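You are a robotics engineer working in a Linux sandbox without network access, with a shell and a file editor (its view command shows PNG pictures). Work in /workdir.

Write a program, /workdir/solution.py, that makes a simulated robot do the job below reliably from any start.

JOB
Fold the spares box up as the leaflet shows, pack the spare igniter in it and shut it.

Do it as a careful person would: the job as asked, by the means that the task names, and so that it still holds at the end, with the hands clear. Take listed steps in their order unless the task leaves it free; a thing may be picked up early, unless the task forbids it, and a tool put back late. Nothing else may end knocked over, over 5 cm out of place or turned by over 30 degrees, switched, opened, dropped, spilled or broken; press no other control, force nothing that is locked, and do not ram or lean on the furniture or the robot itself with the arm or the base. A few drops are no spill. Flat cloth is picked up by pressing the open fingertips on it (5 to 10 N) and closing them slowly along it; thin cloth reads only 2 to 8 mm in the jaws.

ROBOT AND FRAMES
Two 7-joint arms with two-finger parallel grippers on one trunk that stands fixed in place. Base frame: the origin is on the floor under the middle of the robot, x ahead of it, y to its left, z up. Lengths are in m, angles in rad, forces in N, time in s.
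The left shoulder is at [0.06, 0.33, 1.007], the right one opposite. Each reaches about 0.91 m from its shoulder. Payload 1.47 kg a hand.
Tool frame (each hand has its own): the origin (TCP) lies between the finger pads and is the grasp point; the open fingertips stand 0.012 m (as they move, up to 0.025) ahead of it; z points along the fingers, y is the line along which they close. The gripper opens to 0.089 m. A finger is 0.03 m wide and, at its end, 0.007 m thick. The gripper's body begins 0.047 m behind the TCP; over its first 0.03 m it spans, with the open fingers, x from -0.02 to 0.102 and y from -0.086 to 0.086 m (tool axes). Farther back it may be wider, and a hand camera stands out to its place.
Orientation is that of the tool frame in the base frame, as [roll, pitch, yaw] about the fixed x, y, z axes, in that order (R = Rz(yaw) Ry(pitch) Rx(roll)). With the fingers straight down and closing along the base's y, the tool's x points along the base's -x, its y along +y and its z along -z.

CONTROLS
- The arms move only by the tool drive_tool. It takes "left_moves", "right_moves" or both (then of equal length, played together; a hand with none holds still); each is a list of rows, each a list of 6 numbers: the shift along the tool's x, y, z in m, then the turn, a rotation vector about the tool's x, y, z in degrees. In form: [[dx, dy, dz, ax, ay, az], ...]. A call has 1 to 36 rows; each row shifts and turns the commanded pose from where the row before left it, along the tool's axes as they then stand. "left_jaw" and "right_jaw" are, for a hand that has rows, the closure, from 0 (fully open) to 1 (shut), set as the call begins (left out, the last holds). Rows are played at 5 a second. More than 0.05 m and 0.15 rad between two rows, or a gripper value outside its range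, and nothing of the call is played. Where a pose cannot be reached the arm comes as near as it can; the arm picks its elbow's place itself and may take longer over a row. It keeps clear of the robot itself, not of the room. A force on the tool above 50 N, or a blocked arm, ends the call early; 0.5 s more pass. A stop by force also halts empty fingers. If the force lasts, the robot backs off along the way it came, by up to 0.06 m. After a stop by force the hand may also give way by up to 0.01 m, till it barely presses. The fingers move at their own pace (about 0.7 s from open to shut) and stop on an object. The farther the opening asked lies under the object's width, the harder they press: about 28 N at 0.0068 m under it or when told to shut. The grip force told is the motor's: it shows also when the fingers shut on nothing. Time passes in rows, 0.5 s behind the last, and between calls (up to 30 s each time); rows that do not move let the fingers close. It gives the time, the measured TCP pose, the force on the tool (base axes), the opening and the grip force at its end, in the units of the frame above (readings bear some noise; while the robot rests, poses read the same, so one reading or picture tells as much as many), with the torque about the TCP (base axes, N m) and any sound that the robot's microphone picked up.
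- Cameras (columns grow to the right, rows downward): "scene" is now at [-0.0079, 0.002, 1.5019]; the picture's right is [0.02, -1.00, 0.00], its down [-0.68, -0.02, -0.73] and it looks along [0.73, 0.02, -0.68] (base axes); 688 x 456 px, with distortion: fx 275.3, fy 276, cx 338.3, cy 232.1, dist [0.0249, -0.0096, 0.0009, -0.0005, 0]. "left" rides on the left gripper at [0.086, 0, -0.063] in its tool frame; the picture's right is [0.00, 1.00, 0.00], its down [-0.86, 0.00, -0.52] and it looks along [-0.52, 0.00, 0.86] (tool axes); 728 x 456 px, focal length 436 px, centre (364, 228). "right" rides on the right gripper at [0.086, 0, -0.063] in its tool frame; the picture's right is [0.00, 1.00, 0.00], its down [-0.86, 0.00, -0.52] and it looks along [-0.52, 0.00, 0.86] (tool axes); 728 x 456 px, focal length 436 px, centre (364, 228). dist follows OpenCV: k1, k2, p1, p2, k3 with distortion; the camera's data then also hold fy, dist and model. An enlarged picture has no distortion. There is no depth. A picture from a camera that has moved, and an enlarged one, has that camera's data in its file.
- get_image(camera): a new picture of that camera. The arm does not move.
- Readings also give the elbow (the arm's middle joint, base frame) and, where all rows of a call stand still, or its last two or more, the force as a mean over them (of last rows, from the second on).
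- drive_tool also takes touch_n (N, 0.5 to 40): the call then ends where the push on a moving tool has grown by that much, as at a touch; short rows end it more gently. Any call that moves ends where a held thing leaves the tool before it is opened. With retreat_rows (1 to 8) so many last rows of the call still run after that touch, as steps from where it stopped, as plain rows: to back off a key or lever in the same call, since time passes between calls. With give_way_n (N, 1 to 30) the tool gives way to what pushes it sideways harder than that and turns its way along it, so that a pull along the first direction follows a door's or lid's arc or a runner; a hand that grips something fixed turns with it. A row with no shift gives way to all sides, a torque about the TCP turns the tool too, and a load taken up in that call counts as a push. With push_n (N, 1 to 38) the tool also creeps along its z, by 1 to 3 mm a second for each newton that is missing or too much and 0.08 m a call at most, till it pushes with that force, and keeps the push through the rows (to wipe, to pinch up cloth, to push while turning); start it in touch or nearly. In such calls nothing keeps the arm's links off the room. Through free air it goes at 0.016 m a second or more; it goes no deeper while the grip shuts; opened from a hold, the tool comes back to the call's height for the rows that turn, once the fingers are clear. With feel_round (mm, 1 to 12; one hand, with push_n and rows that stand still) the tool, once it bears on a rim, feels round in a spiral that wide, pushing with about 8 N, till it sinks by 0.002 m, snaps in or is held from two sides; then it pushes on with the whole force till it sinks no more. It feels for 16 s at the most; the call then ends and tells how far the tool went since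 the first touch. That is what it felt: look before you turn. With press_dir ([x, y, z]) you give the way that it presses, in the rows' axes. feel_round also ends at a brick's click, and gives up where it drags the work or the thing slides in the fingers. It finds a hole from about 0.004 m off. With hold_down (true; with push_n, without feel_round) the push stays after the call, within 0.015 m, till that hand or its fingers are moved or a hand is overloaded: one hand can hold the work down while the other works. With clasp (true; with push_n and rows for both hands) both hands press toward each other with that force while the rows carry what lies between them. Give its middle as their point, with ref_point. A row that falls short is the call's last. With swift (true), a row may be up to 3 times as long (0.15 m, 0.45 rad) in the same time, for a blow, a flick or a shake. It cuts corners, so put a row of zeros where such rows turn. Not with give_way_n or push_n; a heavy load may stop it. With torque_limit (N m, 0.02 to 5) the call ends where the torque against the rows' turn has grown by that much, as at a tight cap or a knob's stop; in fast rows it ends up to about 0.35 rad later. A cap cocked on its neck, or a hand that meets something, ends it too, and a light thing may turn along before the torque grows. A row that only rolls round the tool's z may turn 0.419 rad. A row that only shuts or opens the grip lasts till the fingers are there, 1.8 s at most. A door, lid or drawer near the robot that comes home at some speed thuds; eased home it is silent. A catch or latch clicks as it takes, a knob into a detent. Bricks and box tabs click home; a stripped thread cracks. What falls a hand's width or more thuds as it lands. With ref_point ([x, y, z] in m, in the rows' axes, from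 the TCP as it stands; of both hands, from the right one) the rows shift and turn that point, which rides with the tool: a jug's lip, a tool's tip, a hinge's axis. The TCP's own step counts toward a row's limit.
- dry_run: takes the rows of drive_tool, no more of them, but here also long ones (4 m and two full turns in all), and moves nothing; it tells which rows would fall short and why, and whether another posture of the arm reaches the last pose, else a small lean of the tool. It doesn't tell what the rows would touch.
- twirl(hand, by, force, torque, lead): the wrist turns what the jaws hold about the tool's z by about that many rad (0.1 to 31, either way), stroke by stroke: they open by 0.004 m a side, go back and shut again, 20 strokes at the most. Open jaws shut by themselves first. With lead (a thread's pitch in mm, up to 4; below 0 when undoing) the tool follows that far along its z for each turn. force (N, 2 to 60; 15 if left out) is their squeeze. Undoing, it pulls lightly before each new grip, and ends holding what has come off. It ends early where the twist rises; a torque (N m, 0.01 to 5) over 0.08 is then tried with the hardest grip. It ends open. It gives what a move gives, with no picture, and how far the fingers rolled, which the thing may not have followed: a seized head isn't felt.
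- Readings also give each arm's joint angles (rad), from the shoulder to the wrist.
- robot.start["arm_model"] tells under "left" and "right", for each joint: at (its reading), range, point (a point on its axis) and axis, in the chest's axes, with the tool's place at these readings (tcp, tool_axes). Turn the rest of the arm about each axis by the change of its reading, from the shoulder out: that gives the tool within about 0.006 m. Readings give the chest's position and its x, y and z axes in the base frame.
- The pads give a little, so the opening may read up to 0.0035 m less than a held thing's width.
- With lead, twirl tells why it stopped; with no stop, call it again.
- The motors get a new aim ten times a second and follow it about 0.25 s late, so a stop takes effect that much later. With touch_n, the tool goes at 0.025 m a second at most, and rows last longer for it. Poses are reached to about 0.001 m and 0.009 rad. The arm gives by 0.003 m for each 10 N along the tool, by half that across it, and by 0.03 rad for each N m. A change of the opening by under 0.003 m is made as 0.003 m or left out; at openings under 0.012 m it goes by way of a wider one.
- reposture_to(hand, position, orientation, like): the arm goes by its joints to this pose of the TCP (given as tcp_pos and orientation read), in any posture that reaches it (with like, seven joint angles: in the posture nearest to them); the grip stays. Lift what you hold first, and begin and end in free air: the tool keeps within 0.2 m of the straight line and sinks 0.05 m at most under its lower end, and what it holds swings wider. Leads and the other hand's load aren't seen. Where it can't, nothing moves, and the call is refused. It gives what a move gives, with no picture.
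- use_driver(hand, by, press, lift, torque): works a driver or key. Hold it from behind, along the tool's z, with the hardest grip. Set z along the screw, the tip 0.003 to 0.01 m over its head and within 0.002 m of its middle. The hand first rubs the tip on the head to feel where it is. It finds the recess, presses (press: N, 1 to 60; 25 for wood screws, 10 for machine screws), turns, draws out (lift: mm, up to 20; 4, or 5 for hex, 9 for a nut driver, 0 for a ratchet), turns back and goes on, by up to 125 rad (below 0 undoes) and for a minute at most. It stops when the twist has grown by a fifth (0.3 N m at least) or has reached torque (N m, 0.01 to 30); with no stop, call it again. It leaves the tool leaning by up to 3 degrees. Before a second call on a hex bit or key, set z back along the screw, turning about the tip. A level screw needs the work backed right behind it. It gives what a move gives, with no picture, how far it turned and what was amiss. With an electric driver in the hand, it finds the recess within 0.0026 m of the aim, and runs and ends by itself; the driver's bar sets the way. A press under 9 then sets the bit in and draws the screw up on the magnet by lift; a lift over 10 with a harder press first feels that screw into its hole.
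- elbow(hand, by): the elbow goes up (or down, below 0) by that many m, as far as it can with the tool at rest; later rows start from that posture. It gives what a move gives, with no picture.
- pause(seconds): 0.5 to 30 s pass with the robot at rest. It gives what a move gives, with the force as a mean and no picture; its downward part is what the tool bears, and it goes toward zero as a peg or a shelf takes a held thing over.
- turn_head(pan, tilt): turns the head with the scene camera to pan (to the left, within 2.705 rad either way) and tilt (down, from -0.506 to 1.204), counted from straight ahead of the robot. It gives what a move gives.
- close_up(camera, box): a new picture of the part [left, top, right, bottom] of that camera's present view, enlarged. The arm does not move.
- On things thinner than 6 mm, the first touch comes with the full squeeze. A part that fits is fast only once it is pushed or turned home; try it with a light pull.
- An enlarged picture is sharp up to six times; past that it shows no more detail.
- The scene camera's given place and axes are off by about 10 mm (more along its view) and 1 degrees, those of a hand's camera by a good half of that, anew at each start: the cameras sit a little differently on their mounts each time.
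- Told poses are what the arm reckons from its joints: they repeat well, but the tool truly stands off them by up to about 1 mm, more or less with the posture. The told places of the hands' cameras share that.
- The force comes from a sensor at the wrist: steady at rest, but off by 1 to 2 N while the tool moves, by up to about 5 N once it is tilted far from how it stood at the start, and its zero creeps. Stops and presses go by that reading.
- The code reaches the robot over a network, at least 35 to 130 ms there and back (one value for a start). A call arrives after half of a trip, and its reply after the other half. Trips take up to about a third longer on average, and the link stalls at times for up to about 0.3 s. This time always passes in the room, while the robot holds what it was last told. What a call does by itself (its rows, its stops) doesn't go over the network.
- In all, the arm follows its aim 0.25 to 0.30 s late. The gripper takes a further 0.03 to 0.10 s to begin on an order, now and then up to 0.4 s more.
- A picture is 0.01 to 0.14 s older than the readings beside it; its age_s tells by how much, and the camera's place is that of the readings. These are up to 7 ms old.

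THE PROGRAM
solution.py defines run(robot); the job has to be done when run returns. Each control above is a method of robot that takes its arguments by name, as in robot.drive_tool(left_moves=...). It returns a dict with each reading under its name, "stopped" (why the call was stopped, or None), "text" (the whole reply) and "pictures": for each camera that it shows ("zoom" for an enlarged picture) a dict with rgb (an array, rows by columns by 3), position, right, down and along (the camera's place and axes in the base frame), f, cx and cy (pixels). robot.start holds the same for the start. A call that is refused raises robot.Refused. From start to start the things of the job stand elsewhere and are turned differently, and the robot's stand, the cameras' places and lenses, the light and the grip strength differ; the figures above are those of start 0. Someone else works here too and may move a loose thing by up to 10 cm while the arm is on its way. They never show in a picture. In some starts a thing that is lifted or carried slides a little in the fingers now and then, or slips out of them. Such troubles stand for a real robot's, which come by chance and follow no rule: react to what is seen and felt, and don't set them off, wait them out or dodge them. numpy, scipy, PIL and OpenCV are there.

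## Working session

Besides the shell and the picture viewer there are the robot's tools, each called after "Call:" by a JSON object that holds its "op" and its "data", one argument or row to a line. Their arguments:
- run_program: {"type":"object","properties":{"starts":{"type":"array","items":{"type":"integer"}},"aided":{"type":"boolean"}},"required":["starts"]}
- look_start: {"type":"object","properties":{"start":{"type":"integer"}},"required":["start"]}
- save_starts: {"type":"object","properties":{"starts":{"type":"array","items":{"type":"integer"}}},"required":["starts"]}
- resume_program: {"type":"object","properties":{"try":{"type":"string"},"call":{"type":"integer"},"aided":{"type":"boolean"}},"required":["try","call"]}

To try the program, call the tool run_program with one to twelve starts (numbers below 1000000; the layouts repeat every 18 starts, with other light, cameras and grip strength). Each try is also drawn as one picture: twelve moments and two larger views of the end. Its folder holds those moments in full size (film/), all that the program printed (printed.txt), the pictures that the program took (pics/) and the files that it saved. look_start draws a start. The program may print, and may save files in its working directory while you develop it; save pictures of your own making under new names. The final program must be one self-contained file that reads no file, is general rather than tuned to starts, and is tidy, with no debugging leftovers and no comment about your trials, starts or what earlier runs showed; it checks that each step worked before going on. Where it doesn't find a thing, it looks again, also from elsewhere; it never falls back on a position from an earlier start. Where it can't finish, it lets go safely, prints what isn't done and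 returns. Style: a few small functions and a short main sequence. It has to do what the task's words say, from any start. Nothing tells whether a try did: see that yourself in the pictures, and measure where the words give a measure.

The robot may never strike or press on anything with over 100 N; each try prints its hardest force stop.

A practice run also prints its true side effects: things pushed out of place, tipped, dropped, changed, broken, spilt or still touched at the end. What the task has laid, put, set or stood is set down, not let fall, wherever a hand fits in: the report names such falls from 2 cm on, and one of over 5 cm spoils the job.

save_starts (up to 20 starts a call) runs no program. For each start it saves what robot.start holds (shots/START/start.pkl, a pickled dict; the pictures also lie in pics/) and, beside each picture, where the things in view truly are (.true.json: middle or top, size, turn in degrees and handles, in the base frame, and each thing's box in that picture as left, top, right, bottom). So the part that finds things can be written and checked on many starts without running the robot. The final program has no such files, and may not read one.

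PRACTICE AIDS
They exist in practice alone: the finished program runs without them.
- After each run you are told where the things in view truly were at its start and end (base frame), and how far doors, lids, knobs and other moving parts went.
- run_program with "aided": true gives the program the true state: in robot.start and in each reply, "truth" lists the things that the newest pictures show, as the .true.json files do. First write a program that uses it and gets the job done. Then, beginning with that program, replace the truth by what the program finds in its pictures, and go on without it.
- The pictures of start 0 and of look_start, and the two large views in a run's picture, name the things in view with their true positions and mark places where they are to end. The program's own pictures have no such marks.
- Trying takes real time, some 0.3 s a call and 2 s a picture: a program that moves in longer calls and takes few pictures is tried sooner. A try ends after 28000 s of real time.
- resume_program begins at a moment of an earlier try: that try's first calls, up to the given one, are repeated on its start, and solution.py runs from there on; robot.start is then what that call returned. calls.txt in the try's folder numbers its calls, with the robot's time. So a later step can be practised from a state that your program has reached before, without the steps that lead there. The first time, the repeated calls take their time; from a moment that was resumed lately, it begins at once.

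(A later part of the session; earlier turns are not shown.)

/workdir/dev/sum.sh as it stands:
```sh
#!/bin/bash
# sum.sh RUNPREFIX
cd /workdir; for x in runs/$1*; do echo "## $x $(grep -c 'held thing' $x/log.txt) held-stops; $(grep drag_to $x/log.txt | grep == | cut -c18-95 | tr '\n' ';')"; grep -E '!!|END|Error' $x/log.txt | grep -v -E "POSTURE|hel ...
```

Call:
{"op": "run_program", "data": {
  "starts": [0,1,3,5,6,13],
  "aided": true
}}

```text
start 0: the program ran to its end; ended at 741 s after 352 calls; force stops 0; side effects: none; picture: runs/046_start0/film.png
truly, at the start (base frame, m): spares box middle [0.573, 0.169, 0.741], turned 28.0 degrees; spare igniter middle [0.673, -0.118, 0.756], turned 15.0 degrees; spares box inside top [0.573, 0.17, 0.743], turned 28.0 degrees; spares box lid flap middle [0.454, 0.397, 0.741], turned to 0.0 degrees (shut 90.0, open 0.0)
truly, at the end (base frame, m): spares box middle [0.486, 0.029, 0.741], turned 2.0 degrees; spares box inside top [0.486, 0.031, 0.743], turned 2.0 degrees
truly, parts that move: spares box lid flap turns from 90 (shut) to 0 (open) degrees: 0 at the start, -1.5 to 102.3 on the way, 86.7 at the end; spares box left lid wing turns from 90 (shut) to 0 (open) degrees: 0 at the start, 0 to 152.1 on the way, 90 at the end; spares box lid turns from 90 (shut) to 0 (open) degrees: -0 at the start, -0.3 to 92.9 on the way, 92.9 at the end; spares box right lid wing turns from 90 (shut) to 0 (open) degrees: 0 at the start, 0 to 151.1 on the way, 89.6 at the end; spares box back wall turns from 90 (shut) to 0 (open) degrees: -0 at the start, -0.1 to 90.5 on the way, 87.4 at the end; spares box left back ear turns from 90 (shut) to 0 (open) degrees: 0 at the start, -10.9 to 146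 on the way, 89.5 at the end; spares box right back ear turns from 90 (shut) to 0 (open) degrees: 0 at the start, -13.8 to 145.1 on the way, 89.5 at the end; spares box left side turns from 90 (shut) to 0 (open) degrees: 0 at the start, 0 to 139.8 on the way, 89.3 at the end

start 1: the program ran to its end; ended at 795 s after 384 calls; force stops 0; side effects: none; picture: runs/046_start1/film.png
truly, at the start (base frame, m): spares box middle [0.529, 0.178, 0.741], turned 47.0 degrees; spare igniter middle [0.689, -0.119, 0.756], turned 58.0 degrees; spares box inside top [0.527, 0.179, 0.743], turned 47.0 degrees; spares box back wall middle [0.462, 0.24, 0.741], turned to -0.0 degrees (shut 90.0, open 0.0); spares box lid middle [0.4, 0.298, 0.741], turned to -0.0 degrees (shut 90.0, open 0.0); spares box right back ear middle [0.538, 0.32, 0.741], turned to 0.0 degrees (shut 90.0, open 0.0); spares box right lid wing middle [0.466, 0.373, 0.741], turned to 0.0 degrees (shut 90.0, open 0.0); spares box left back ear middle [0.387, 0.159, 0.741], turned to 0.0 degrees (shut 90.0, open 0.0); spares box right side middle [0.604, 0.258, 0.741], turned to -0.0 degrees (shut 90.0, open 0.0); spares box left lid wing middle [0.33, 0.227, 0.741], turned to 0.0 degrees (shut 90.0, open 0.0); spares box left side middle [0.453, 0.097, 0.741], turned to 0.0 degrees (shut 90.0, open 0.0); spares box lid flap middle [0.341, 0.354, 0.741], turned to 0.0 degrees (shut 90.0, open 0.0); spares box front wall middle [0.595, 0.116, 0.741], turned to -0.0 degrees (shut 90.0, open 0.0); spares box right front ear middle [0.672, 0.195, 0.741], turned to -0.0 degrees (shut 90.0, open 0.0); spares box wall top middle [0.615, 0.097, 0.741], turned to -0.0 degrees (shut 90.0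, open 0.0); spares box left front ear middle [0.52, 0.034, 0.741], turned to -0.0 degrees (shut 90.0, open 0.0)
truly, at the end (base frame, m): spares box middle [0.439, 0.026, 0.741], turned 3.0 degrees
truly, parts that move: spares box back wall turns from 90 (shut) to 0 (open) degrees: -0 at the start, -0.1 to 90.5 on the way, 87.4 at the end; spares box lid turns from 90 (shut) to 0 (open) degrees: -0 at the start, -0.2 to 93 on the way, 93 at the end; spares box right back ear turns from 90 (shut) to 0 (open) degrees: 0 at the start, -18.1 to 145.9 on the way, 89.5 at the end; spares box right lid wing turns from 90 (shut) to 0 (open) degrees: 0 at the start, 0 to 151.1 on the way, 89.5 at the end; spares box left back ear turns from 90 (shut) to 0 (open) degrees: 0 at the start, -11.1 to 145.9 on the way, 89.5 at the end; spares box right side turns from 90 (shut) to 0 (open) degrees: -0 at the start, -0 to 142.6 on the way, 89.3 at the end; spares box left lid wing turns from 90 (shut) to 0 (open) degrees: 0 at the start, 0 to 154.2 on the way, 91 at the end; spares box left side turns from 90 (shut) to 0 (open) degrees: 0 at the start, 0 to 139.9 on the way, 89.3 at the end

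start 3: the program ran to its end; ended at 752 s after 370 calls; force stops 0; side effects: none; picture: runs/046_start3/film.png
truly, at the start (base frame, m): spares box middle [0.478, 0.163, 0.741], turned -164.0 degrees; spare igniter middle [0.663, -0.305, 0.756], turned -169.0 degrees; spares box inside top [0.478, 0.162, 0.743], turned -164.0 degrees; spares box right side middle [0.372, 0.132, 0.741], turned to 0.0 degrees (shut 90.0, open 0.0); spares box back wall middle [0.503, 0.076, 0.741], turned to -0.0 degrees (shut 90.0, open 0.0); spares box front wall middle [0.453, 0.251, 0.741], turned to -0.0 degrees (shut 90.0, open 0.0); spares box right back ear middle [0.397, 0.046, 0.741], turned to 0.0 degrees (shut 90.0, open 0.0); spares box right front ear middle [0.346, 0.221, 0.741], turned to -0.0 degrees (shut 90.0, open 0.0); spares box wall top middle [0.445, 0.277, 0.741], turned to -0.0 degrees (shut 90.0, open 0.0); spares box left side middle [0.584, 0.194, 0.741], turned to 0.0 degrees (shut 90.0, open 0.0); spares box inner wall middle [0.437, 0.303, 0.741], turned to 0.0 degrees (shut 90.0, open 0.0); spares box left back ear middle [0.609, 0.108, 0.741], turned to 0.0 degrees (shut 90.0, open 0.0); spares box lid middle [0.527, -0.006, 0.741], turned to -0.0 degrees (shut 90.0, open 0.0); spares box left front ear middle [0.558, 0.283, 0.741], turned to -0.0 degrees (shut 90.0, open 0.0); spares box right lid wing middle [0.432, -0.037, 0.741], turned to 0.0 degrees (shut 90.0, open 0.0); spares box left lid wing middle [0.624, 0.019, 0.741], turned to 0.0 degrees (shut 90.0, open 0.0)
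truly, at the end (base frame, m): spares box middle [0.42, -0.021, 0.741], turned 178.0 degrees; spare igniter middle [0.419, -0.019, 0.759], turned 178.0 degrees
truly, parts that move: spares box right side turns from 90 (shut) to 0 (open) degrees: 0 at the start, 0 to 139.3 on the way, 89.2 at the end; spares box back wall turns from 90 (shut) to 0 (open) degrees: -0 at the start, -0.1 to 90.5 on the way, 87.4 at the end; spares box front wall turns from 90 (shut) to 0 (open) degrees: -0 at the start, -0.1 to 90.6 on the way, 89.4 at the end; spares box right back ear turns from 90 (shut) to 0 (open) degrees: 0 at the start, -9.9 to 146.4 on the way, 89.5 at the end; spares box right front ear turns from 90 (shut) to 0 (open) degrees: -0 at the start, -9.9 to 145.1 on the way, 89.6 at the end; spares box wall top turns from 90 (shut) to 0 (open) degrees: -0 at the start, -0.1 to 98.5 on the way, 82.7 at the end; spares box left side turns from 90 (shut) to 0 (open) degrees: 0 at the start, 0 to 141.7 on the way, 89.2 at the end; spares box inner wall turns from 90 (shut) to 0 (open) degrees: 0 at the start, 0 to 110.6 on the way, 96.4 at the end

start 5: the program ran to its end; ended at 734 s after 371 calls; force stops 0; side effects: none; picture: runs/046_start5/film.png
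truly, at the start (base frame, m): spares box middle [0.609, 0.18, 0.741], turned 39.0 degrees; spare igniter middle [0.657, -0.078, 0.756], turned 35.0 degrees; spares box inside top [0.608, 0.181, 0.743], turned 39.0 degrees; spares box left lid wing middle [0.418, 0.255, 0.741], turned to 0.0 degrees (shut 90.0, open 0.0); spares box lid middle [0.497, 0.316, 0.741], turned to -0.0 degrees (shut 90.0, open 0.0); spares box left back ear middle [0.466, 0.179, 0.741], turned to 0.0 degrees (shut 90.0, open 0.0); spares box back wall middle [0.551, 0.25, 0.741], turned to -0.0 degrees (shut 90.0, open 0.0); spares box lid flap middle [0.446, 0.378, 0.741], turned to 0.0 degrees (shut 90.0, open 0.0); spares box left side middle [0.523, 0.109, 0.741], turned to 0.0 degrees (shut 90.0, open 0.0); spares box right lid wing middle [0.572, 0.381, 0.741], turned to 0.0 degrees (shut 90.0, open 0.0); spares box right back ear middle [0.637, 0.319, 0.741], turned to 0.0 degrees (shut 90.0, open 0.0); spares box left front ear middle [0.582, 0.038, 0.741], turned to -0.0 degrees (shut 90.0, open 0.0); spares box right side middle [0.694, 0.25, 0.741], turned to 0.0 degrees (shut 90.0, open 0.0); spares box front wall middle [0.667, 0.109, 0.741], turned to -0.0 degrees (shut 90.0, open 0.0); spares box inner wall middle [0.701, 0.068, 0.741], turned to -0.0 degrees (shut 90.0, open 0.0); spares box wall top middle [0.684, 0.088, 0.741], turned to -0.0 degrees (shut 90.0, open 0.0)
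truly, at the end (base frame, m): spares box middle [0.468, 0.031, 0.741], turned -4.0 degrees; spares box inside top [0.468, 0.033, 0.743], turned -4.0 degrees; spares box left back ear middle [0.413, 0.099, 0.766], turned to 89.4 degrees (shut 90.0, open 0.0)
truly, parts that move: spares box left lid wing turns from 90 (shut) to 0 (open) degrees: 0 at the start, 0 to 157.5 on the way, 93.2 at the end; spares box lid turns from 90 (shut) to 0 (open) degrees: -0 at the start, -0.2 to 92.3 on the way, 92.3 at the end; spares box left back ear turns from 90 (shut) to 0 (open) degrees: 0 at the start, -18.4 to 145.5 on the way, 89.4 at the end; spares box back wall turns from 90 (shut) to 0 (open) degrees: -0 at the start, -0.1 to 90.5 on the way, 87.3 at the end; spares box lid flap turns from 90 (shut) to 0 (open) degrees: 0 at the start, -0.8 to 103.6 on the way, 87.2 at the end; spares box left side turns from 90 (shut) to 0 (open) degrees: 0 at the start, 0 to 142.6 on the way, 89.2 at the end; spares box right lid wing turns from 90 (shut) to 0 (open) degrees: 0 at the start, 0 to 152.2 on the way, 90.3 at the end; spares box right back ear turns from 90 (shut) to 0 (open) degrees: 0 at the start, -18.7 to 143.3 on the way, 89.4 at the end

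start 6: the program ran to its end; ended at 744 s after 344 calls; force stops 0; side effects: none; picture: runs/046_start6/film.png
truly, at the start (base frame, m): spares box middle [0.509, 0.024, 0.741], turned -22.0 degrees; spare igniter middle [0.65, -0.214, 0.756], turned -124.0 degrees; spares box inside top [0.509, 0.025, 0.743], turned -22.0 degrees; spares box inner wall middle [0.454, -0.111, 0.741], turned to 0.0 degrees (shut 90.0, open 0.0); spares box left back ear middle [0.44, 0.149, 0.741], turned to 0.0 degrees (shut 90.0, open 0.0); spares box left side middle [0.406, 0.066, 0.741], turned to -0.0 degrees (shut 90.0, open 0.0); spares box wall top middle [0.464, -0.086, 0.741], turned to -0.0 degrees (shut 90.0, open 0.0); spares box back wall middle [0.543, 0.108, 0.741], turned to -0.0 degrees (shut 90.0, open 0.0); spares box left lid wing middle [0.484, 0.227, 0.741], turned to 0.0 degrees (shut 90.0, open 0.0); spares box right front ear middle [0.576, -0.104, 0.741], turned to -0.0 degrees (shut 90.0, open 0.0); spares box front wall middle [0.474, -0.06, 0.741], turned to -0.0 degrees (shut 90.0, open 0.0); spares box left front ear middle [0.371, -0.02, 0.741], turned to -0.0 degrees (shut 90.0, open 0.0); spares box lid middle [0.575, 0.187, 0.741], turned to -0.0 degrees (shut 90.0, open 0.0); spares box right back ear middle [0.645, 0.066, 0.741], turned to 0.0 degrees (shut 90.0, open 0.0); spares box right side middle [0.611, -0.018, 0.741], turned to 0.0 degrees (shut 90.0, open 0.0); spares box lid flap middle [0.606, 0.262, 0.741], turned to 0.0 degrees (shut 90.0, open 0.0)
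truly, at the end (base frame, m): spares box middle [0.472, 0.027, 0.741], turned -2.0 degrees; spares box inside top [0.472, 0.028, 0.743], turned -2.0 degrees
truly, parts that move: spares box inner wall turns from 90 (shut) to 0 (open) degrees: 0 at the start, 0 to 108.7 on the way, 93.9 at the end; spares box left back ear turns from 90 (shut) to 0 (open) degrees: 0 at the start, -19.7 to 143.7 on the way, 89.4 at the end; spares box left side turns from 90 (shut) to 0 (open) degrees: -0 at the start, -0 to 143.1 on the way, 89.2 at the end; spares box wall top turns from 90 (shut) to 0 (open) degrees: -0 at the start, -0.2 to 98.4 on the way, 85.2 at the end; spares box back wall turns from 90 (shut) to 0 (open) degrees: -0 at the start, -0.1 to 90.5 on the way, 87.3 at the end; spares box left lid wing turns from 90 (shut) to 0 (open) degrees: 0 at the start, 0 to 151.4 on the way, 89.7 at the end; spares box right front ear turns from 90 (shut) to 0 (open) degrees: -0 at the start, -18.6 to 144 on the way, 89.6 at the end; spares box front wall turns from 90 (shut) to 0 (open) degrees: -0 at the start, -0.1 to 90.6 on the way, 89.4 at the end

start 13: the program ran to its end; ended at 747 s after 368 calls; force stops 0; side effects: none; picture: runs/046_start13/film.png
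truly, at the start (base frame, m): spares box middle [0.587, 0.013, 0.741], turned 34.0 degrees; spare igniter middle [0.67, -0.255, 0.756], turned 36.0 degrees; spares box inside top [0.586, 0.014, 0.743], turned 34.0 degrees; spares box left front ear middle [0.546, -0.126, 0.741], turned to -0.0 degrees (shut 90.0, open 0.0); spares box lid middle [0.488, 0.159, 0.741], turned to -0.0 degrees (shut 90.0, open 0.0); spares box left lid wing middle [0.404, 0.106, 0.741], turned to 0.0 degrees (shut 90.0, open 0.0); spares box lid flap middle [0.443, 0.226, 0.741], turned to 0.0 degrees (shut 90.0, open 0.0); spares box back wall middle [0.536, 0.088, 0.741], turned to -0.0 degrees (shut 90.0, open 0.0); spares box left back ear middle [0.445, 0.026, 0.741], turned to 0.0 degrees (shut 90.0, open 0.0); spares box right lid wing middle [0.57, 0.217, 0.741], turned to 0.0 degrees (shut 90.0, open 0.0); spares box left side middle [0.495, -0.049, 0.741], turned to 0.0 degrees (shut 90.0, open 0.0); spares box right back ear middle [0.628, 0.149, 0.741], turned to 0.0 degrees (shut 90.0, open 0.0); spares box inner wall middle [0.667, -0.108, 0.741], turned to -0.0 degrees (shut 90.0, open 0.0); spares box wall top middle [0.652, -0.086, 0.741], turned to -0.0 degrees (shut 90.0, open 0.0); spares box front wall middle [0.637, -0.063, 0.741], turned to -0.0 degrees (shut 90.0, open 0.0); spares box right side middle [0.678, 0.074, 0.741], turned to -0.0 degrees (shut 90.0, open 0.0)
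truly, at the end (base frame, m): spares box middle [0.531, -0.046, 0.741], turned -1.0 degrees; spares box inside top [0.531, -0.044, 0.743], turned -1.0 degrees
truly, parts that move: spares box left front ear turns from 90 (shut) to 0 (open) degrees: -0 at the start, -11.3 to 145.6 on the way, 89.6 at the end; spares box lid turns from 90 (shut) to 0 (open) degrees: -0 at the start, -0.3 to 92.6 on the way, 92.6 at the end; spares box left lid wing turns from 90 (shut) to 0 (open) degrees: 0 at the start, 0 to 154.9 on the way, 91.6 at the end; spares box lid flap turns from 90 (shut) to 0 (open) degrees: 0 at the start, -0.1 to 103.1 on the way, 87 at the end; spares box back wall turns from 90 (shut) to 0 (open) degrees: -0 at the start, -0.1 to 90.5 on the way, 87.4 at the end; spares box left back ear turns from 90 (shut) to 0 (open) degrees: 0 at the start, -11.3 to 143.7 on the way, 89.4 at the end; spares box right lid wing turns from 90 (shut) to 0 (open) degrees: 0 at the start, 0 to 151.1 on the way, 89.5 at the end; spares box left side turns from 90 (shut) to 0 (open) degrees: 0 at the start, 0 to 139.9 on the way, 89.2 at the end
```

```bash
cd /workdir; dev/sum.sh 046 '|NEAR'; grep -h NEAR runs/046*/log.txt | sort -k4 -n | head -5; grep -c heard runs/046*/log.txt; grep -h -E 'heard' runs/046*/log.txt; cp -r src src_046
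```

```text
## runs/046_start0 2 held-stops; call 100 t 164 err [-0.6 -3.2 -0.6] 0.0 [483.4  31.8 740.2] q;
END 352 
## runs/046_start1 1 held-stops; call 130 t 210 err [ 1.4 -2.3 -0.5] 0.2 [436.4  30.7 740.3] q;
END 384 
## runs/046_start13 1 held-stops; call 112 t 171 err [ 0.2 -0.1 -0.6] 0.4 [532.2 -40.1 740.2] q;
END 368 
## runs/046_start3 2 held-stops; call 111 t 185 err [-0.9  1.8 -0.4] -0.3 [427.1 -31.2 740.4] q;
END 370 
## runs/046_start5 1 held-stops; call 114 t 179 err [-2.2 -0.  -0.2] -1.1 [480.8  30.  740.6] q;
END 371 
## runs/046_start6 2 held-stops; call 85 t 146 err [-0.5 -1.1 -0.5] 0.1 [482.5  29.9 740.3] q;
END 344 
  !!NEAR 296 leaflet -5 right ['fold_wings_and_flap', 'fold_wing', 'go']
  !!NEAR 34 leaflet -5 right ['w', 'carry_igniter', 'go']
  !!NEAR 297 leaflet 4 right ['fold_wings_and_flap', 'fold_wing', 'go']
  !!NEAR 28 leaflet 10 right ['w', 'pick_igniter', 'go']
  !!NEAR 30 leaflet 10 right ['w', 'pick_igniter', 'go']
runs/046_start0/log.txt:1
runs/046_start1/log.txt:1
runs/046_start13/log.txt:1
runs/046_start3/log.txt:1
runs/046_start5/log.txt:1
runs/046_start6/log.txt:1
  !! 258 shift<bear:476 heard: click, click
  !! 287 shift<touch:467 heard: click, click
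  !! 272 shift<touch:467 heard: click, click
  !! 272 shift<bear:476 heard: click, click
  !! 276 shift<bear:476 heard: click, click
  !! 248 shift<touch:467 heard: click, click
```

Call:
{"op": "run_program", "data": {
  "starts": [14,15,16,17,9,11],
  "aided": true
}}

```text
start 14: the program ran to its end; ended at 734 s after 352 calls; force stops 0; side effects: none; picture: runs/047_start14/film.png
truly, at the start (base frame, m): spares box middle [0.648, 0.087, 0.741], turned -12.0 degrees; spare igniter middle [0.554, -0.134, 0.756], turned 6.0 degrees; spares box inside top [0.649, 0.088, 0.743], turned -12.0 degrees; spares box left side middle [0.54, 0.11, 0.741], turned to 0.0 degrees (shut 90.0, open 0.0); spares box inner wall middle [0.618, -0.055, 0.741], turned to 0.0 degrees (shut 90.0, open 0.0); spares box left back ear middle [0.559, 0.198, 0.741], turned to 0.0 degrees (shut 90.0, open 0.0); spares box wall top middle [0.624, -0.029, 0.741], turned to -0.0 degrees (shut 90.0, open 0.0); spares box left front ear middle [0.521, 0.019, 0.741], turned to -0.0 degrees (shut 90.0, open 0.0); spares box front wall middle [0.629, -0.002, 0.741], turned to -0.0 degrees (shut 90.0, open 0.0); spares box left lid wing middle [0.588, 0.283, 0.741], turned to 0.0 degrees (shut 90.0, open 0.0); spares box right front ear middle [0.737, -0.027, 0.741], turned to -0.0 degrees (shut 90.0, open 0.0); spares box back wall middle [0.667, 0.175, 0.741], turned to -0.0 degrees (shut 90.0, open 0.0); spares box lid middle [0.685, 0.259, 0.741], turned to -0.0 degrees (shut 90.0, open 0.0); supply pack middle [0.96, -0.23, 0.77], turned -99.0 degrees; spares box lid flap middle [0.702, 0.338, 0.741], turned to 0.0 degrees (shut 90.0, open 0.0); spares box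 right side middle [0.757, 0.063, 0.741], turned to 0.0 degrees (shut 90.0, open 0.0)
truly, at the end (base frame, m): spares box middle [0.466, 0.022, 0.741], turned -4.0 degrees; spares box inside top [0.466, 0.023, 0.743], turned -4.0 degrees
truly, parts that move: spares box left side turns from 90 (shut) to 0 (open) degrees: 0 at the start, 0 to 141.3 on the way, 89.1 at the end; spares box inner wall turns from 90 (shut) to 0 (open) degrees: 0 at the start, 0 to 109 on the way, 93.5 at the end; spares box left back ear turns from 90 (shut) to 0 (open) degrees: 0 at the start, -14 to 144 on the way, 89.4 at the end; spares box wall top turns from 90 (shut) to 0 (open) degrees: -0 at the start, -0.1 to 98.4 on the way, 85.7 at the end; spares box left front ear turns from 90 (shut) to 0 (open) degrees: -0 at the start, -14 to 142.9 on the way, 89.6 at the end; spares box front wall turns from 90 (shut) to 0 (open) degrees: -0 at the start, -0 to 90.6 on the way, 89.4 at the end; spares box left lid wing turns from 90 (shut) to 0 (open) degrees: 0 at the start, 0 to 156.3 on the way, 92.4 at the end; spares box right front ear turns from 90 (shut) to 0 (open) degrees: -0 at the start, -14 to 144 on the way, 89.6 at the end

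start 15: the program ran to its end; ended at 731 s after 345 calls; force stops 0; side effects: none; picture: runs/047_start15/film.png
truly, at the start (base frame, m): spares box middle [0.394, 0.003, 0.741], turned -40.0 degrees; spare igniter middle [0.506, -0.19, 0.756], turned -64.0 degrees; spares box inside top [0.395, 0.004, 0.743], turned -40.0 degrees; spares box left lid wing middle [0.435, 0.204, 0.741], turned to 0.0 degrees (shut 90.0, open 0.0); spares box left back ear middle [0.369, 0.143, 0.741], turned to 0.0 degrees (shut 90.0, open 0.0); spares box lid middle [0.509, 0.137, 0.741], turned to -0.0 degrees (shut 90.0, open 0.0); spares box back wall middle [0.453, 0.072, 0.741], turned to -0.0 degrees (shut 90.0, open 0.0); spares box right front ear middle [0.418, -0.14, 0.741], turned to -0.0 degrees (shut 90.0, open 0.0); spares box lid flap middle [0.561, 0.198, 0.741], turned to 0.0 degrees (shut 90.0, open 0.0); spares box left side middle [0.31, 0.074, 0.741], turned to -0.0 degrees (shut 90.0, open 0.0); spares box right lid wing middle [0.587, 0.074, 0.741], turned to 0.0 degrees (shut 90.0, open 0.0); spares box right side middle [0.478, -0.069, 0.741], turned to -0.0 degrees (shut 90.0, open 0.0); spares box right back ear middle [0.537, -0.001, 0.741], turned to 0.0 degrees (shut 90.0, open 0.0); spares box left front ear middle [0.25, 0.004, 0.741], turned to -0.0 degrees (shut 90.0, open 0.0); supply pack middle [0.86, -0.28, 0.77], turned -99.0 degrees; spares box front wall middle [0.335, -0.067, 0.741], turned to -0.0 degrees (shut 90.0, open 0.0)
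truly, at the end (base frame, m): spares box middle [0.377, 0.024, 0.741], turned -3.0 degrees; spare igniter middle [0.374, 0.023, 0.759], turned -3.0 degrees; spares box inside top [0.377, 0.026, 0.743], turned -3.0 degrees
truly, parts that move: spares box left lid wing turns from 90 (shut) to 0 (open) degrees: 0 at the start, 0 to 154.8 on the way, 91.7 at the end; spares box left back ear turns from 90 (shut) to 0 (open) degrees: 0 at the start, -11.9 to 142.8 on the way, 89.4 at the end; spares box lid turns from 90 (shut) to 0 (open) degrees: -0 at the start, -0.2 to 92.4 on the way, 92.4 at the end; spares box back wall turns from 90 (shut) to 0 (open) degrees: -0 at the start, -0.1 to 90.5 on the way, 87.4 at the end; spares box right front ear turns from 90 (shut) to 0 (open) degrees: -0 at the start, -14.6 to 146.4 on the way, 89.6 at the end; spares box lid flap turns from 90 (shut) to 0 (open) degrees: 0 at the start, -0.5 to 104.5 on the way, 87.1 at the end; spares box left side turns from 90 (shut) to 0 (open) degrees: -0 at the start, -0 to 140.2 on the way, 89.2 at the end; spares box right lid wing turns from 90 (shut) to 0 (open) degrees: 0 at the start, 0 to 154.4 on the way, 91.4 at the end

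start 16: the program ran to its end; ended at 753 s after 351 calls; force stops 0; side effects: none; picture: runs/047_start16/film.png
truly, at the start (base frame, m): spares box middle [0.541, 0.136, 0.741], turned 160.0 degrees; spare igniter middle [0.653, -0.193, 0.756], turned 31.0 degrees; spares box inside top [0.541, 0.135, 0.743], turned 160.0 degrees; spares box left lid wing middle [0.575, -0.066, 0.741], turned to 0.0 degrees (shut 90.0, open 0.0); spares box lid flap middle [0.454, -0.106, 0.741], turned to 0.0 degrees (shut 90.0, open 0.0); spares box lid middle [0.482, -0.03, 0.741], turned to -0.0 degrees (shut 90.0, open 0.0); spares box right side middle [0.437, 0.174, 0.741], turned to 0.0 degrees (shut 90.0, open 0.0); spares box right front ear middle [0.469, 0.261, 0.741], turned to -0.0 degrees (shut 90.0, open 0.0); spares box left back ear middle [0.615, 0.014, 0.741], turned to 0.0 degrees (shut 90.0, open 0.0); spares box right back ear middle [0.407, 0.089, 0.741], turned to 0.0 degrees (shut 90.0, open 0.0); spares box front wall middle [0.572, 0.222, 0.741], turned to -0.0 degrees (shut 90.0, open 0.0); spares box wall top middle [0.581, 0.247, 0.741], turned to -0.0 degrees (shut 90.0, open 0.0); spares box back wall middle [0.511, 0.051, 0.741], turned to -0.0 degrees (shut 90.0, open 0.0); spares box inner wall middle [0.59, 0.273, 0.741], turned to 0.0 degrees (shut 90.0, open 0.0); spares box right lid wing middle [0.387, 0.001, 0.741], turned to 0.0 degrees (shut 90.0, open 0.0); spares box left side middle [0.646, 0.099, 0.741], turned to 0.0 degrees (shut 90.0, open 0.0)
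truly, at the end (base frame, m): spares box middle [0.474, -0.024, 0.741], turned 179.0 degrees; spare igniter middle [0.467, -0.022, 0.759], turned -2.0 degrees
truly, parts that move: spares box left lid wing turns from 90 (shut) to 0 (open) degrees: 0 at the start, 0 to 153.6 on the way, 91 at the end; spares box lid flap turns from 90 (shut) to 0 (open) degrees: 0 at the start, -1.3 to 105.2 on the way, 86.9 at the end; spares box lid turns from 90 (shut) to 0 (open) degrees: -0 at the start, -0.2 to 92.7 on the way, 92.7 at the end; spares box right side turns from 90 (shut) to 0 (open) degrees: 0 at the start, 0 to 142.9 on the way, 89.2 at the end; spares box right front ear turns from 90 (shut) to 0 (open) degrees: -0 at the start, -19.1 to 143.6 on the way, 89.6 at the end; spares box left back ear turns from 90 (shut) to 0 (open) degrees: 0 at the start, -8.9 to 145.3 on the way, 89.4 at the end; spares box right back ear turns from 90 (shut) to 0 (open) degrees: 0 at the start, -19.1 to 142 on the way, 89.4 at the end; spares box front wall turns from 90 (shut) to 0 (open) degrees: -0 at the start, -0.1 to 90.6 on the way, 89.4 at the end

start 17: the program ran to its end; ended at 840 s after 421 calls; force stops 0; side effects: none; picture: runs/047_start17/film.png
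truly, at the start (base frame, m): spares box middle [0.492, 0.19, 0.741], turned -14.0 degrees; spare igniter middle [0.579, -0.12, 0.756], turned 29.0 degrees; spares box inside top [0.493, 0.192, 0.743], turned -14.0 degrees; spares box inner wall middle [0.458, 0.049, 0.741], turned to 0.0 degrees (shut 90.0, open 0.0); spares box wall top middle [0.464, 0.075, 0.741], turned to -0.0 degrees (shut 90.0, open 0.0); spares box front wall middle [0.47, 0.102, 0.741], turned to -0.0 degrees (shut 90.0, open 0.0); spares box right front ear middle [0.577, 0.074, 0.741], turned to -0.0 degrees (shut 90.0, open 0.0); spares box left front ear middle [0.363, 0.127, 0.741], turned to -0.0 degrees (shut 90.0, open 0.0); spares box left side middle [0.385, 0.217, 0.741], turned to -0.0 degrees (shut 90.0, open 0.0); spares box left back ear middle [0.406, 0.304, 0.741], turned to 0.0 degrees (shut 90.0, open 0.0); spares box back wall middle [0.514, 0.278, 0.741], turned to -0.0 degrees (shut 90.0, open 0.0); spares box left lid wing middle [0.438, 0.388, 0.741], turned to 0.0 degrees (shut 90.0, open 0.0); spares box right side middle [0.6, 0.164, 0.741], turned to -0.0 degrees (shut 90.0, open 0.0); spares box lid middle [0.534, 0.361, 0.741], turned to -0.0 degrees (shut 90.0, open 0.0); spares box right back ear middle [0.621, 0.251, 0.741], turned to 0.0 degrees (shut 90.0, open 0.0); spares box lid flap middle [0.554, 0.44, 0.741], turned to 0.0 degrees (shut 90.0, open 0.0)
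truly, at the end (base frame, m): spares box middle [0.473, 0.003, 0.741], turned 1.0 degrees; spares box inside top [0.473, 0.004, 0.743], turned 1.0 degrees
truly, parts that move: spares box inner wall turns from 90 (shut) to 0 (open) degrees: 0 at the start, 0 to 109.7 on the way, 91.8 at the end; spares box wall top turns from 90 (shut) to 0 (open) degrees: -0 at the start, -0.2 to 98.4 on the way, 87.3 at the end; spares box front wall turns from 90 (shut) to 0 (open) degrees: -0 at the start, -0.1 to 90.6 on the way, 89.4 at the end; spares box right front ear turns from 90 (shut) to 0 (open) degrees: -0 at the start, -20.9 to 144.8 on the way, 89.6 at the end; spares box left front ear turns from 90 (shut) to 0 (open) degrees: -0 at the start, -12.4 to 145.9 on the way, 89.6 at the end; spares box left side turns from 90 (shut) to 0 (open) degrees: -0 at the start, -0 to 140.5 on the way, 89.2 at the end; spares box left back ear turns from 90 (shut) to 0 (open) degrees: 0 at the start, -12.4 to 141.5 on the way, 89.4 at the end; spares box back wall turns from 90 (shut) to 0 (open) degrees: -0 at the start, -0.2 to 90.5 on the way, 87.4 at the end

start 9: the program ran to its end; ended at 713 s after 345 calls; force stops 0; side effects: none; picture: runs/047_start9/film.png
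truly, at the start (base frame, m): spares box middle [0.553, -0.073, 0.741], turned 172.0 degrees; spare igniter middle [0.783, -0.293, 0.756], turned -72.0 degrees; spares box inside top [0.553, -0.075, 0.743], turned 172.0 degrees; spares box lid flap middle [0.519, -0.328, 0.741], turned to 0.0 degrees (shut 90.0, open 0.0); spares box right front ear middle [0.455, 0.033, 0.741], turned to -0.0 degrees (shut 90.0, open 0.0); spares box lid middle [0.53, -0.248, 0.741], turned to -0.0 degrees (shut 90.0, open 0.0); spares box right lid wing middle [0.43, -0.238, 0.741], turned to 0.0 degrees (shut 90.0, open 0.0); spares box inner wall middle [0.572, 0.07, 0.741], turned to 0.0 degrees (shut 90.0, open 0.0); spares box wall top middle [0.568, 0.044, 0.741], turned to -0.0 degrees (shut 90.0, open 0.0); spares box front wall middle [0.565, 0.017, 0.741], turned to -0.0 degrees (shut 90.0, open 0.0); spares box left lid wing middle [0.628, -0.264, 0.741], turned to 0.0 degrees (shut 90.0, open 0.0); spares box right side middle [0.443, -0.059, 0.741], turned to -0.0 degrees (shut 90.0, open 0.0); spares box back wall middle [0.541, -0.163, 0.741], turned to -0.0 degrees (shut 90.0, open 0.0); spares box right back ear middle [0.432, -0.148, 0.741], turned to 0.0 degrees (shut 90.0, open 0.0); spares box left back ear middle [0.651, -0.177, 0.741], turned to 0.0 degrees (shut 90.0, open 0.0); spares box left front ear middle [0.675, 0.004, 0.741], turned to -0.0 degrees (shut 90.0, open 0.0)
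truly, at the end (base frame, m): spares box middle [0.532, 0.046, 0.741], turned -179.0 degrees; spare igniter middle [0.535, 0.046, 0.759], turned 1.0 degrees
truly, parts that move: spares box lid flap turns from 90 (shut) to 0 (open) degrees: 0 at the start, -0.8 to 100.7 on the way, 87.3 at the end; spares box right front ear turns from 90 (shut) to 0 (open) degrees: -0 at the start, -14.9 to 141.2 on the way, 89.6 at the end; spares box lid turns from 90 (shut) to 0 (open) degrees: -0 at the start, -0.4 to 92.3 on the way, 92.3 at the end; spares box right lid wing turns from 90 (shut) to 0 (open) degrees: 0 at the start, 0 to 155.2 on the way, 91.8 at the end; spares box inner wall turns from 90 (shut) to 0 (open) degrees: 0 at the start, 0 to 109.5 on the way, 95.2 at the end; spares box wall top turns from 90 (shut) to 0 (open) degrees: -0 at the start, -0.1 to 98.4 on the way, 83.9 at the end; spares box front wall turns from 90 (shut) to 0 (open) degrees: -0 at the start, -0 to 90.6 on the way, 89.4 at the end; spares box left lid wing turns from 90 (shut) to 0 (open) degrees: 0 at the start, 0 to 151.3 on the way, 89.7 at the end

start 11: the program ran to its end; ended at 986 s after 518 calls; force stops 0; side effects: none; picture: runs/047_start11/film.png
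truly, at the start (base frame, m): spares box middle [0.449, 0.187, 0.741], turned 171.0 degrees; spare igniter middle [0.648, -0.221, 0.756], turned -129.0 degrees; spares box inside top [0.449, 0.185, 0.743], turned 171.0 degrees; spares box left front ear middle [0.573, 0.26, 0.741], turned to -0.0 degrees (shut 90.0, open 0.0); spares box inner wall middle [0.473, 0.33, 0.741], turned to -0.0 degrees (shut 90.0, open 0.0); spares box wall top middle [0.468, 0.304, 0.741], turned to -0.0 degrees (shut 90.0, open 0.0); spares box front wall middle [0.464, 0.277, 0.741], turned to -0.0 degrees (shut 90.0, open 0.0); spares box left side middle [0.558, 0.169, 0.741], turned to -0.0 degrees (shut 90.0, open 0.0); leaflet middle [0.752, 0.132, 0.873], turned -108.0 degrees; spares box right front ear middle [0.355, 0.296, 0.741], turned to -0.0 degrees (shut 90.0, open 0.0); spares box left back ear middle [0.544, 0.08, 0.741], turned to 0.0 degrees (shut 90.0, open 0.0); spares box right side middle [0.34, 0.205, 0.741], turned to -0.0 degrees (shut 90.0, open 0.0); spares box back wall middle [0.434, 0.097, 0.741], turned to -0.0 degrees (shut 90.0, open 0.0); spares box right back ear middle [0.326, 0.116, 0.741], turned to 0.0 degrees (shut 90.0, open 0.0); spares box left lid wing middle [0.519, -0.006, 0.741], turned to 0.0 degrees (shut 90.0, open 0.0); spares box lid middle [0.421, 0.013, 0.741], turned to -0.0 degrees (shut 90.0, open 0.0)
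truly, at the end (base frame, m): spares box middle [0.43, -0.089, 0.741], turned 179.0 degrees; spare igniter middle [0.431, -0.089, 0.759], turned 179.0 degrees; spares box back wall middle [0.429, -0.157, 0.766], turned to 87.3 degrees (shut 90.0, open 0.0); spares box lid middle [0.43, -0.097, 0.79], turned to 92.3 degrees (shut 90.0, open 0.0); spares box right lid wing middle [0.348, -0.092, 0.772], turned to 91.4 degrees (shut 90.0, open 0.0)
truly, parts that move: spares box left front ear turns from 90 (shut) to 0 (open) degrees: -0 at the start, -13.8 to 142.7 on the way, 89.6 at the end; spares box inner wall turns from 90 (shut) to 0 (open) degrees: -0 at the start, -0 to 110.5 on the way, 93.3 at the end; spares box wall top turns from 90 (shut) to 0 (open) degrees: -0 at the start, -0.1 to 98.5 on the way, 85.8 at the end; spares box front wall turns from 90 (shut) to 0 (open) degrees: -0 at the start, -0.1 to 90.6 on the way, 89.4 at the end; spares box left side turns from 90 (shut) to 0 (open) degrees: -0 at the start, -0 to 141.1 on the way, 89.2 at the end; spares box right front ear turns from 90 (shut) to 0 (open) degrees: -0 at the start, -17.6 to 144.1 on the way, 89.6 at the end; spares box left back ear turns from 90 (shut) to 0 (open) degrees: 0 at the start, -13.8 to 144.5 on the way, 89.4 at the end; spares box right side turns from 90 (shut) to 0 (open) degrees: -0 at the start, -0 to 142.4 on the way, 89.2 at the end
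```

```bash
cd /workdir; dev/sum.sh 047 '|NEAR'; grep NEAR runs/047*/log.txt | sort -k5 -n | head -5; grep -v -E '^    \.|^   fit' runs/047_start11/log.txt | head -70 | cut -c1-130
```

```text
## runs/047_start11 2 held-stops; call 260 t 393 err [ 0.5  1.6 -0.4] -0.2 [430.5 -95.4 740.4] q;
  !!TROUBLE 227 drag_to_stand the blank would not slide to its stand
END 518 
## runs/047_start14 0 held-stops; call 99 t 161 err [-1.1 -0.5  0. ] -0.0 [480.9  29.5 740.8] q;
END 352 
## runs/047_start15 1 held-stops; call 96 t 160 err [ 0.2  0.3 -0.5] 0.2 [384.2  29.3 740.3] q;
END 345 
## runs/047_start16 2 held-stops; call 96 t 169 err [ 0.3 -0.3 -0.4] 0.1 [481.3 -28.3 740.4] q;
END 351 
## runs/047_start17 2 held-stops; call 112 t 180 err [1.8 2.  0. ] 0.7 [484.8  -1.  740.8] q;call 152 t 248 err [0.2 0.6 0.3] -0.0 [473.2   1.6 741.1] q;
  !!TROUBLE 75 drag_to_stand the right hand felt nothing under it
END 421 
## runs/047_start9 1 held-stops; call 85 t 142 err [-0.2  1.2 -0.3] 0.4 [533.8  40.2 740.5] q;
END 345 
runs/047_start11/log.txt:  !!NEAR 463 leaflet -59 left ['fold_wings_and_flap', 'fold_wing', 'go']
runs/047_start11/log.txt:  !!NEAR 462 leaflet -58 left ['fold_wings_and_flap', 'fold_wing', 'go']
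runs/047_start11/log.txt:  !!NEAR 466 leaflet -52 left ['fold_wings_and_flap', 'fold_wing', 'go']
runs/047_start11/log.txt:  !!NEAR 467 leaflet -46 left ['w', 'fold_wings_and_flap', 'go']
runs/047_start11/log.txt:  !!NEAR 461 leaflet -41 left ['fold_wings_and_flap', 'fold_wing', 'go']
  !!POSTURE 1 clear_the_view:670 aft [ 1.1 -1.2 -0.9  2.2 -0.8  1.8 -2.7]
== clear_the_view call 6 t 12 err [ 101.  -187.    10.2] -171.0 [550.   0. 750.] q
== find_blank call 7 t 12 err [ -2.1 -19.9   6.8] -0.7 [446.9 167.1 746.6] q
== calibrate call 16 t 29 err [-0.2  1.6 15.7] -0.4 [448.8 188.6 755.5] q
   look 18 err [-0.2  1.7 15.7] -0.4
== feel_level call 23 t 48 err [-0.2  1.7 -0.3] -0.4 [448.8 188.7 740.5] q
   igniter 25 [ 647.5 -222.4] err [-0.5 -1.4] 0
   igniter 26 [ 647.5 -222.5] err [-0.5 -1.5] 0
   handcam [ 656.8 -215.2]
   pick_igniter None
   carry_igniter None
   igniter 40 [ 518.  -160.2] err [-3.  -0.2] 0
   igniter 41 [ 518.  -160.1] err [-3.  -0.1] 0
   handcam [ 521.  -162.2]
   pick_igniter None
   carry_igniter None
   igniter 55 [590.7 412.1] err [-2.3  2.1] 0
== park_igniter call 55 t 106 err [-0.2  1.7 -0.3] -0.4 [448.8 188.7 740.5] q
   look 57 err [-0.1  1.8 -0.3] -0.4 off [  19.5 -284. ] 9.3
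   look 70 err [ 0.1  1.5 -0.3] -0.0 off [  19.7 -273.7] 8.9
   look 72 err [ 0.1  1.5 -0.3] -0.0 off [  19.7 -273.7] 9.0
   look 84 err [-0.6  1.9 -0.3] -0.5 off [  21.  -257.1] 8.4
   look 86 err [-0.5  1.9 -0.3] -0.5 off [  21.1 -257.1] 8.4
   look 99 err [-0.1  0.9 -0.3] -0.1 off [  21.5 -237.1] 8.0
   look 101 err [-0.1  1.1 -0.3] -0.1 off [  21.5 -237.3] 8.0
   look 114 err [ 0.4  1.3 -0.3] -0.5 off [  22.1 -213.5] 7.4
   look 116 err [ 0.2  1.4 -0.3] -0.5 off [  21.9 -213.6] 7.4
   look 128 err [-0.2  1.6 -0.3] -0.1 off [  22.5 -195.8] 7.0
   look 130 err [-0.3  1.6 -0.3] -0.1 off [  22.4 -195.8] 7.0
   look 143 err [-0.1  1.4 -0.3] -0.3 off [  22.7 -166.6] 6.2
   look 145 err [-0.1  1.4 -0.3] -0.3 off [  22.7 -166.7] 6.2
   look 157 err [-0.3  1.2 -0.3] -0.1 off [  21.5 -132.4] 5.0
   look 159 err [-0.3  1.3 -0.3] -0.1 off [  21.5 -132.5] 5.0
   look 172 err [-0.3  1.1 -0.3] -0.5 off [  21.6 -112.3] 4.4
   look 174 err [-0.2  1.  -0.3] -0.5 off [  21.6 -112.2] 4.4
   look 186 err [-0.   1.3 -0.3] -0.2 off [ 16.9 -79.5] 3.1
   look 188 err [-0.   1.4 -0.3] -0.2 off [ 16.9 -79.6] 3.1
   look 200 err [ 0.3  1.4 -0.3] -0.5 off [ 11.3 -42.6] 1.4
   look 202 err [ 0.3  1.5 -0.3] -0.5 off [ 11.3 -42.7] 1.4
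   look 214 err [ 0.1  1.3 -0.3] 0.3 off [ 7.2 -9.5] 0.6
   look 216 err [ 0.2  1.  -0.3] 0.3 off [ 7.3 -9.2] 0.6
   look 227 err [-0.3  1.5 -0.3] -0.1 off [0.7 0.3] 0.0
  !!TROUBLE 227 drag_to_stand the blank would not slide to its stand
   look 234 err [-0.3  1.6 -0.3] -0.1 off [0.7 0.2] -0.0
== clear_the_view call 240 t 360 err [-0.3  1.6 -0.3] -0.1 [429.7 -95.4 740.5] q
== find_blank call 241 t 360 err [-1.2  2.2  1.2] -0.1 [428.8 -94.8 742. ] q
== calibrate call 250 t 376 err [0.3 1.6 1.3] -0.2 [430.3 -95.4 742.1] q
   look 252 err [0.5 1.6 1.3] -0.2 off [1.6 0.2] 0.1
== feel_level call 257 t 393 err [ 0.5  1.6 -0.4] -0.2 [430.5 -95.4 740.4] q
   igniter 260 [593.1 411.4] err [0.1 1.4] 0
== park_igniter call 260 t 393 err [ 0.5  1.6 -0.4] -0.2 [430.5 -95.4 740.4] q
== drag_to_stand call 260 t 393 err [ 0.5  1.6 -0.4] -0.2 [430.5 -95.4 740.4] q
   look 262 err [ 0.6  1.6 -0.4] -0.2 off [ 3.9 -0.8] -0.4
== get_ready() call 262 t 394 err [ 0.6  1.6 -0.4] -0.2 [430.6 -95.4 740.4] q
   look 264 err [ 0.6  1.6 -0.4] -0.2 off [ 4.  -0.8] -0.4
  !!POSTURE 265 arrive:618 fore [ 0.4  0.5  0.6  2.2 -0.6  0.6  3.1]
  !!STOP 281 pry_up:879 stopped in row 5 (left hand): the held thing left the tool; the commanded pose is now the measured one
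  !!POSTURE 283 pry_up:881 fore [ 0.6  0.4  0.4  2.2 -0.5  0.5  2.9]
   look 293 err [-0.1  1.6 -0.4] -0.1 off [ 5.3 -0.8] 0.5
== fold_side(-1, 'near side') call 293 t 461 err [-0.1  1.6 -0.4] -0.1 [431.9 -95.4 740.4] q
  !!NEAR 294 leaflet -26 left ['w', 'fold_side', 'arrive']
   look 295 err [ 0.   1.6 -0.4] -0.2 off [ 5.4 -0.8] 0.6
  !!NEAR 296 leaflet -24 left ['w', 'fold_side', 'arrive']
  !!NEAR 297 leaflet -26 left ['touch', 'shift', 'go']
  !!NEAR 303 leaflet -19 left ['fold_side', 'pry_up', 'go']
  !!NEAR 304 leaflet -17 left ['pry_up', 'shift', 'go']
  !!NEAR 305 leaflet -16 left ['pry_up', 'shift', 'go']
  !!NEAR 306 leaflet -14 left ['pry_up', 'shift', 'go']
  !!NEAR 307 leaflet -12 left ['pry_up', 'shift', 'go']
  !!NEAR 308 leaflet -10 left ['pry_up', 'shift', 'go']
```

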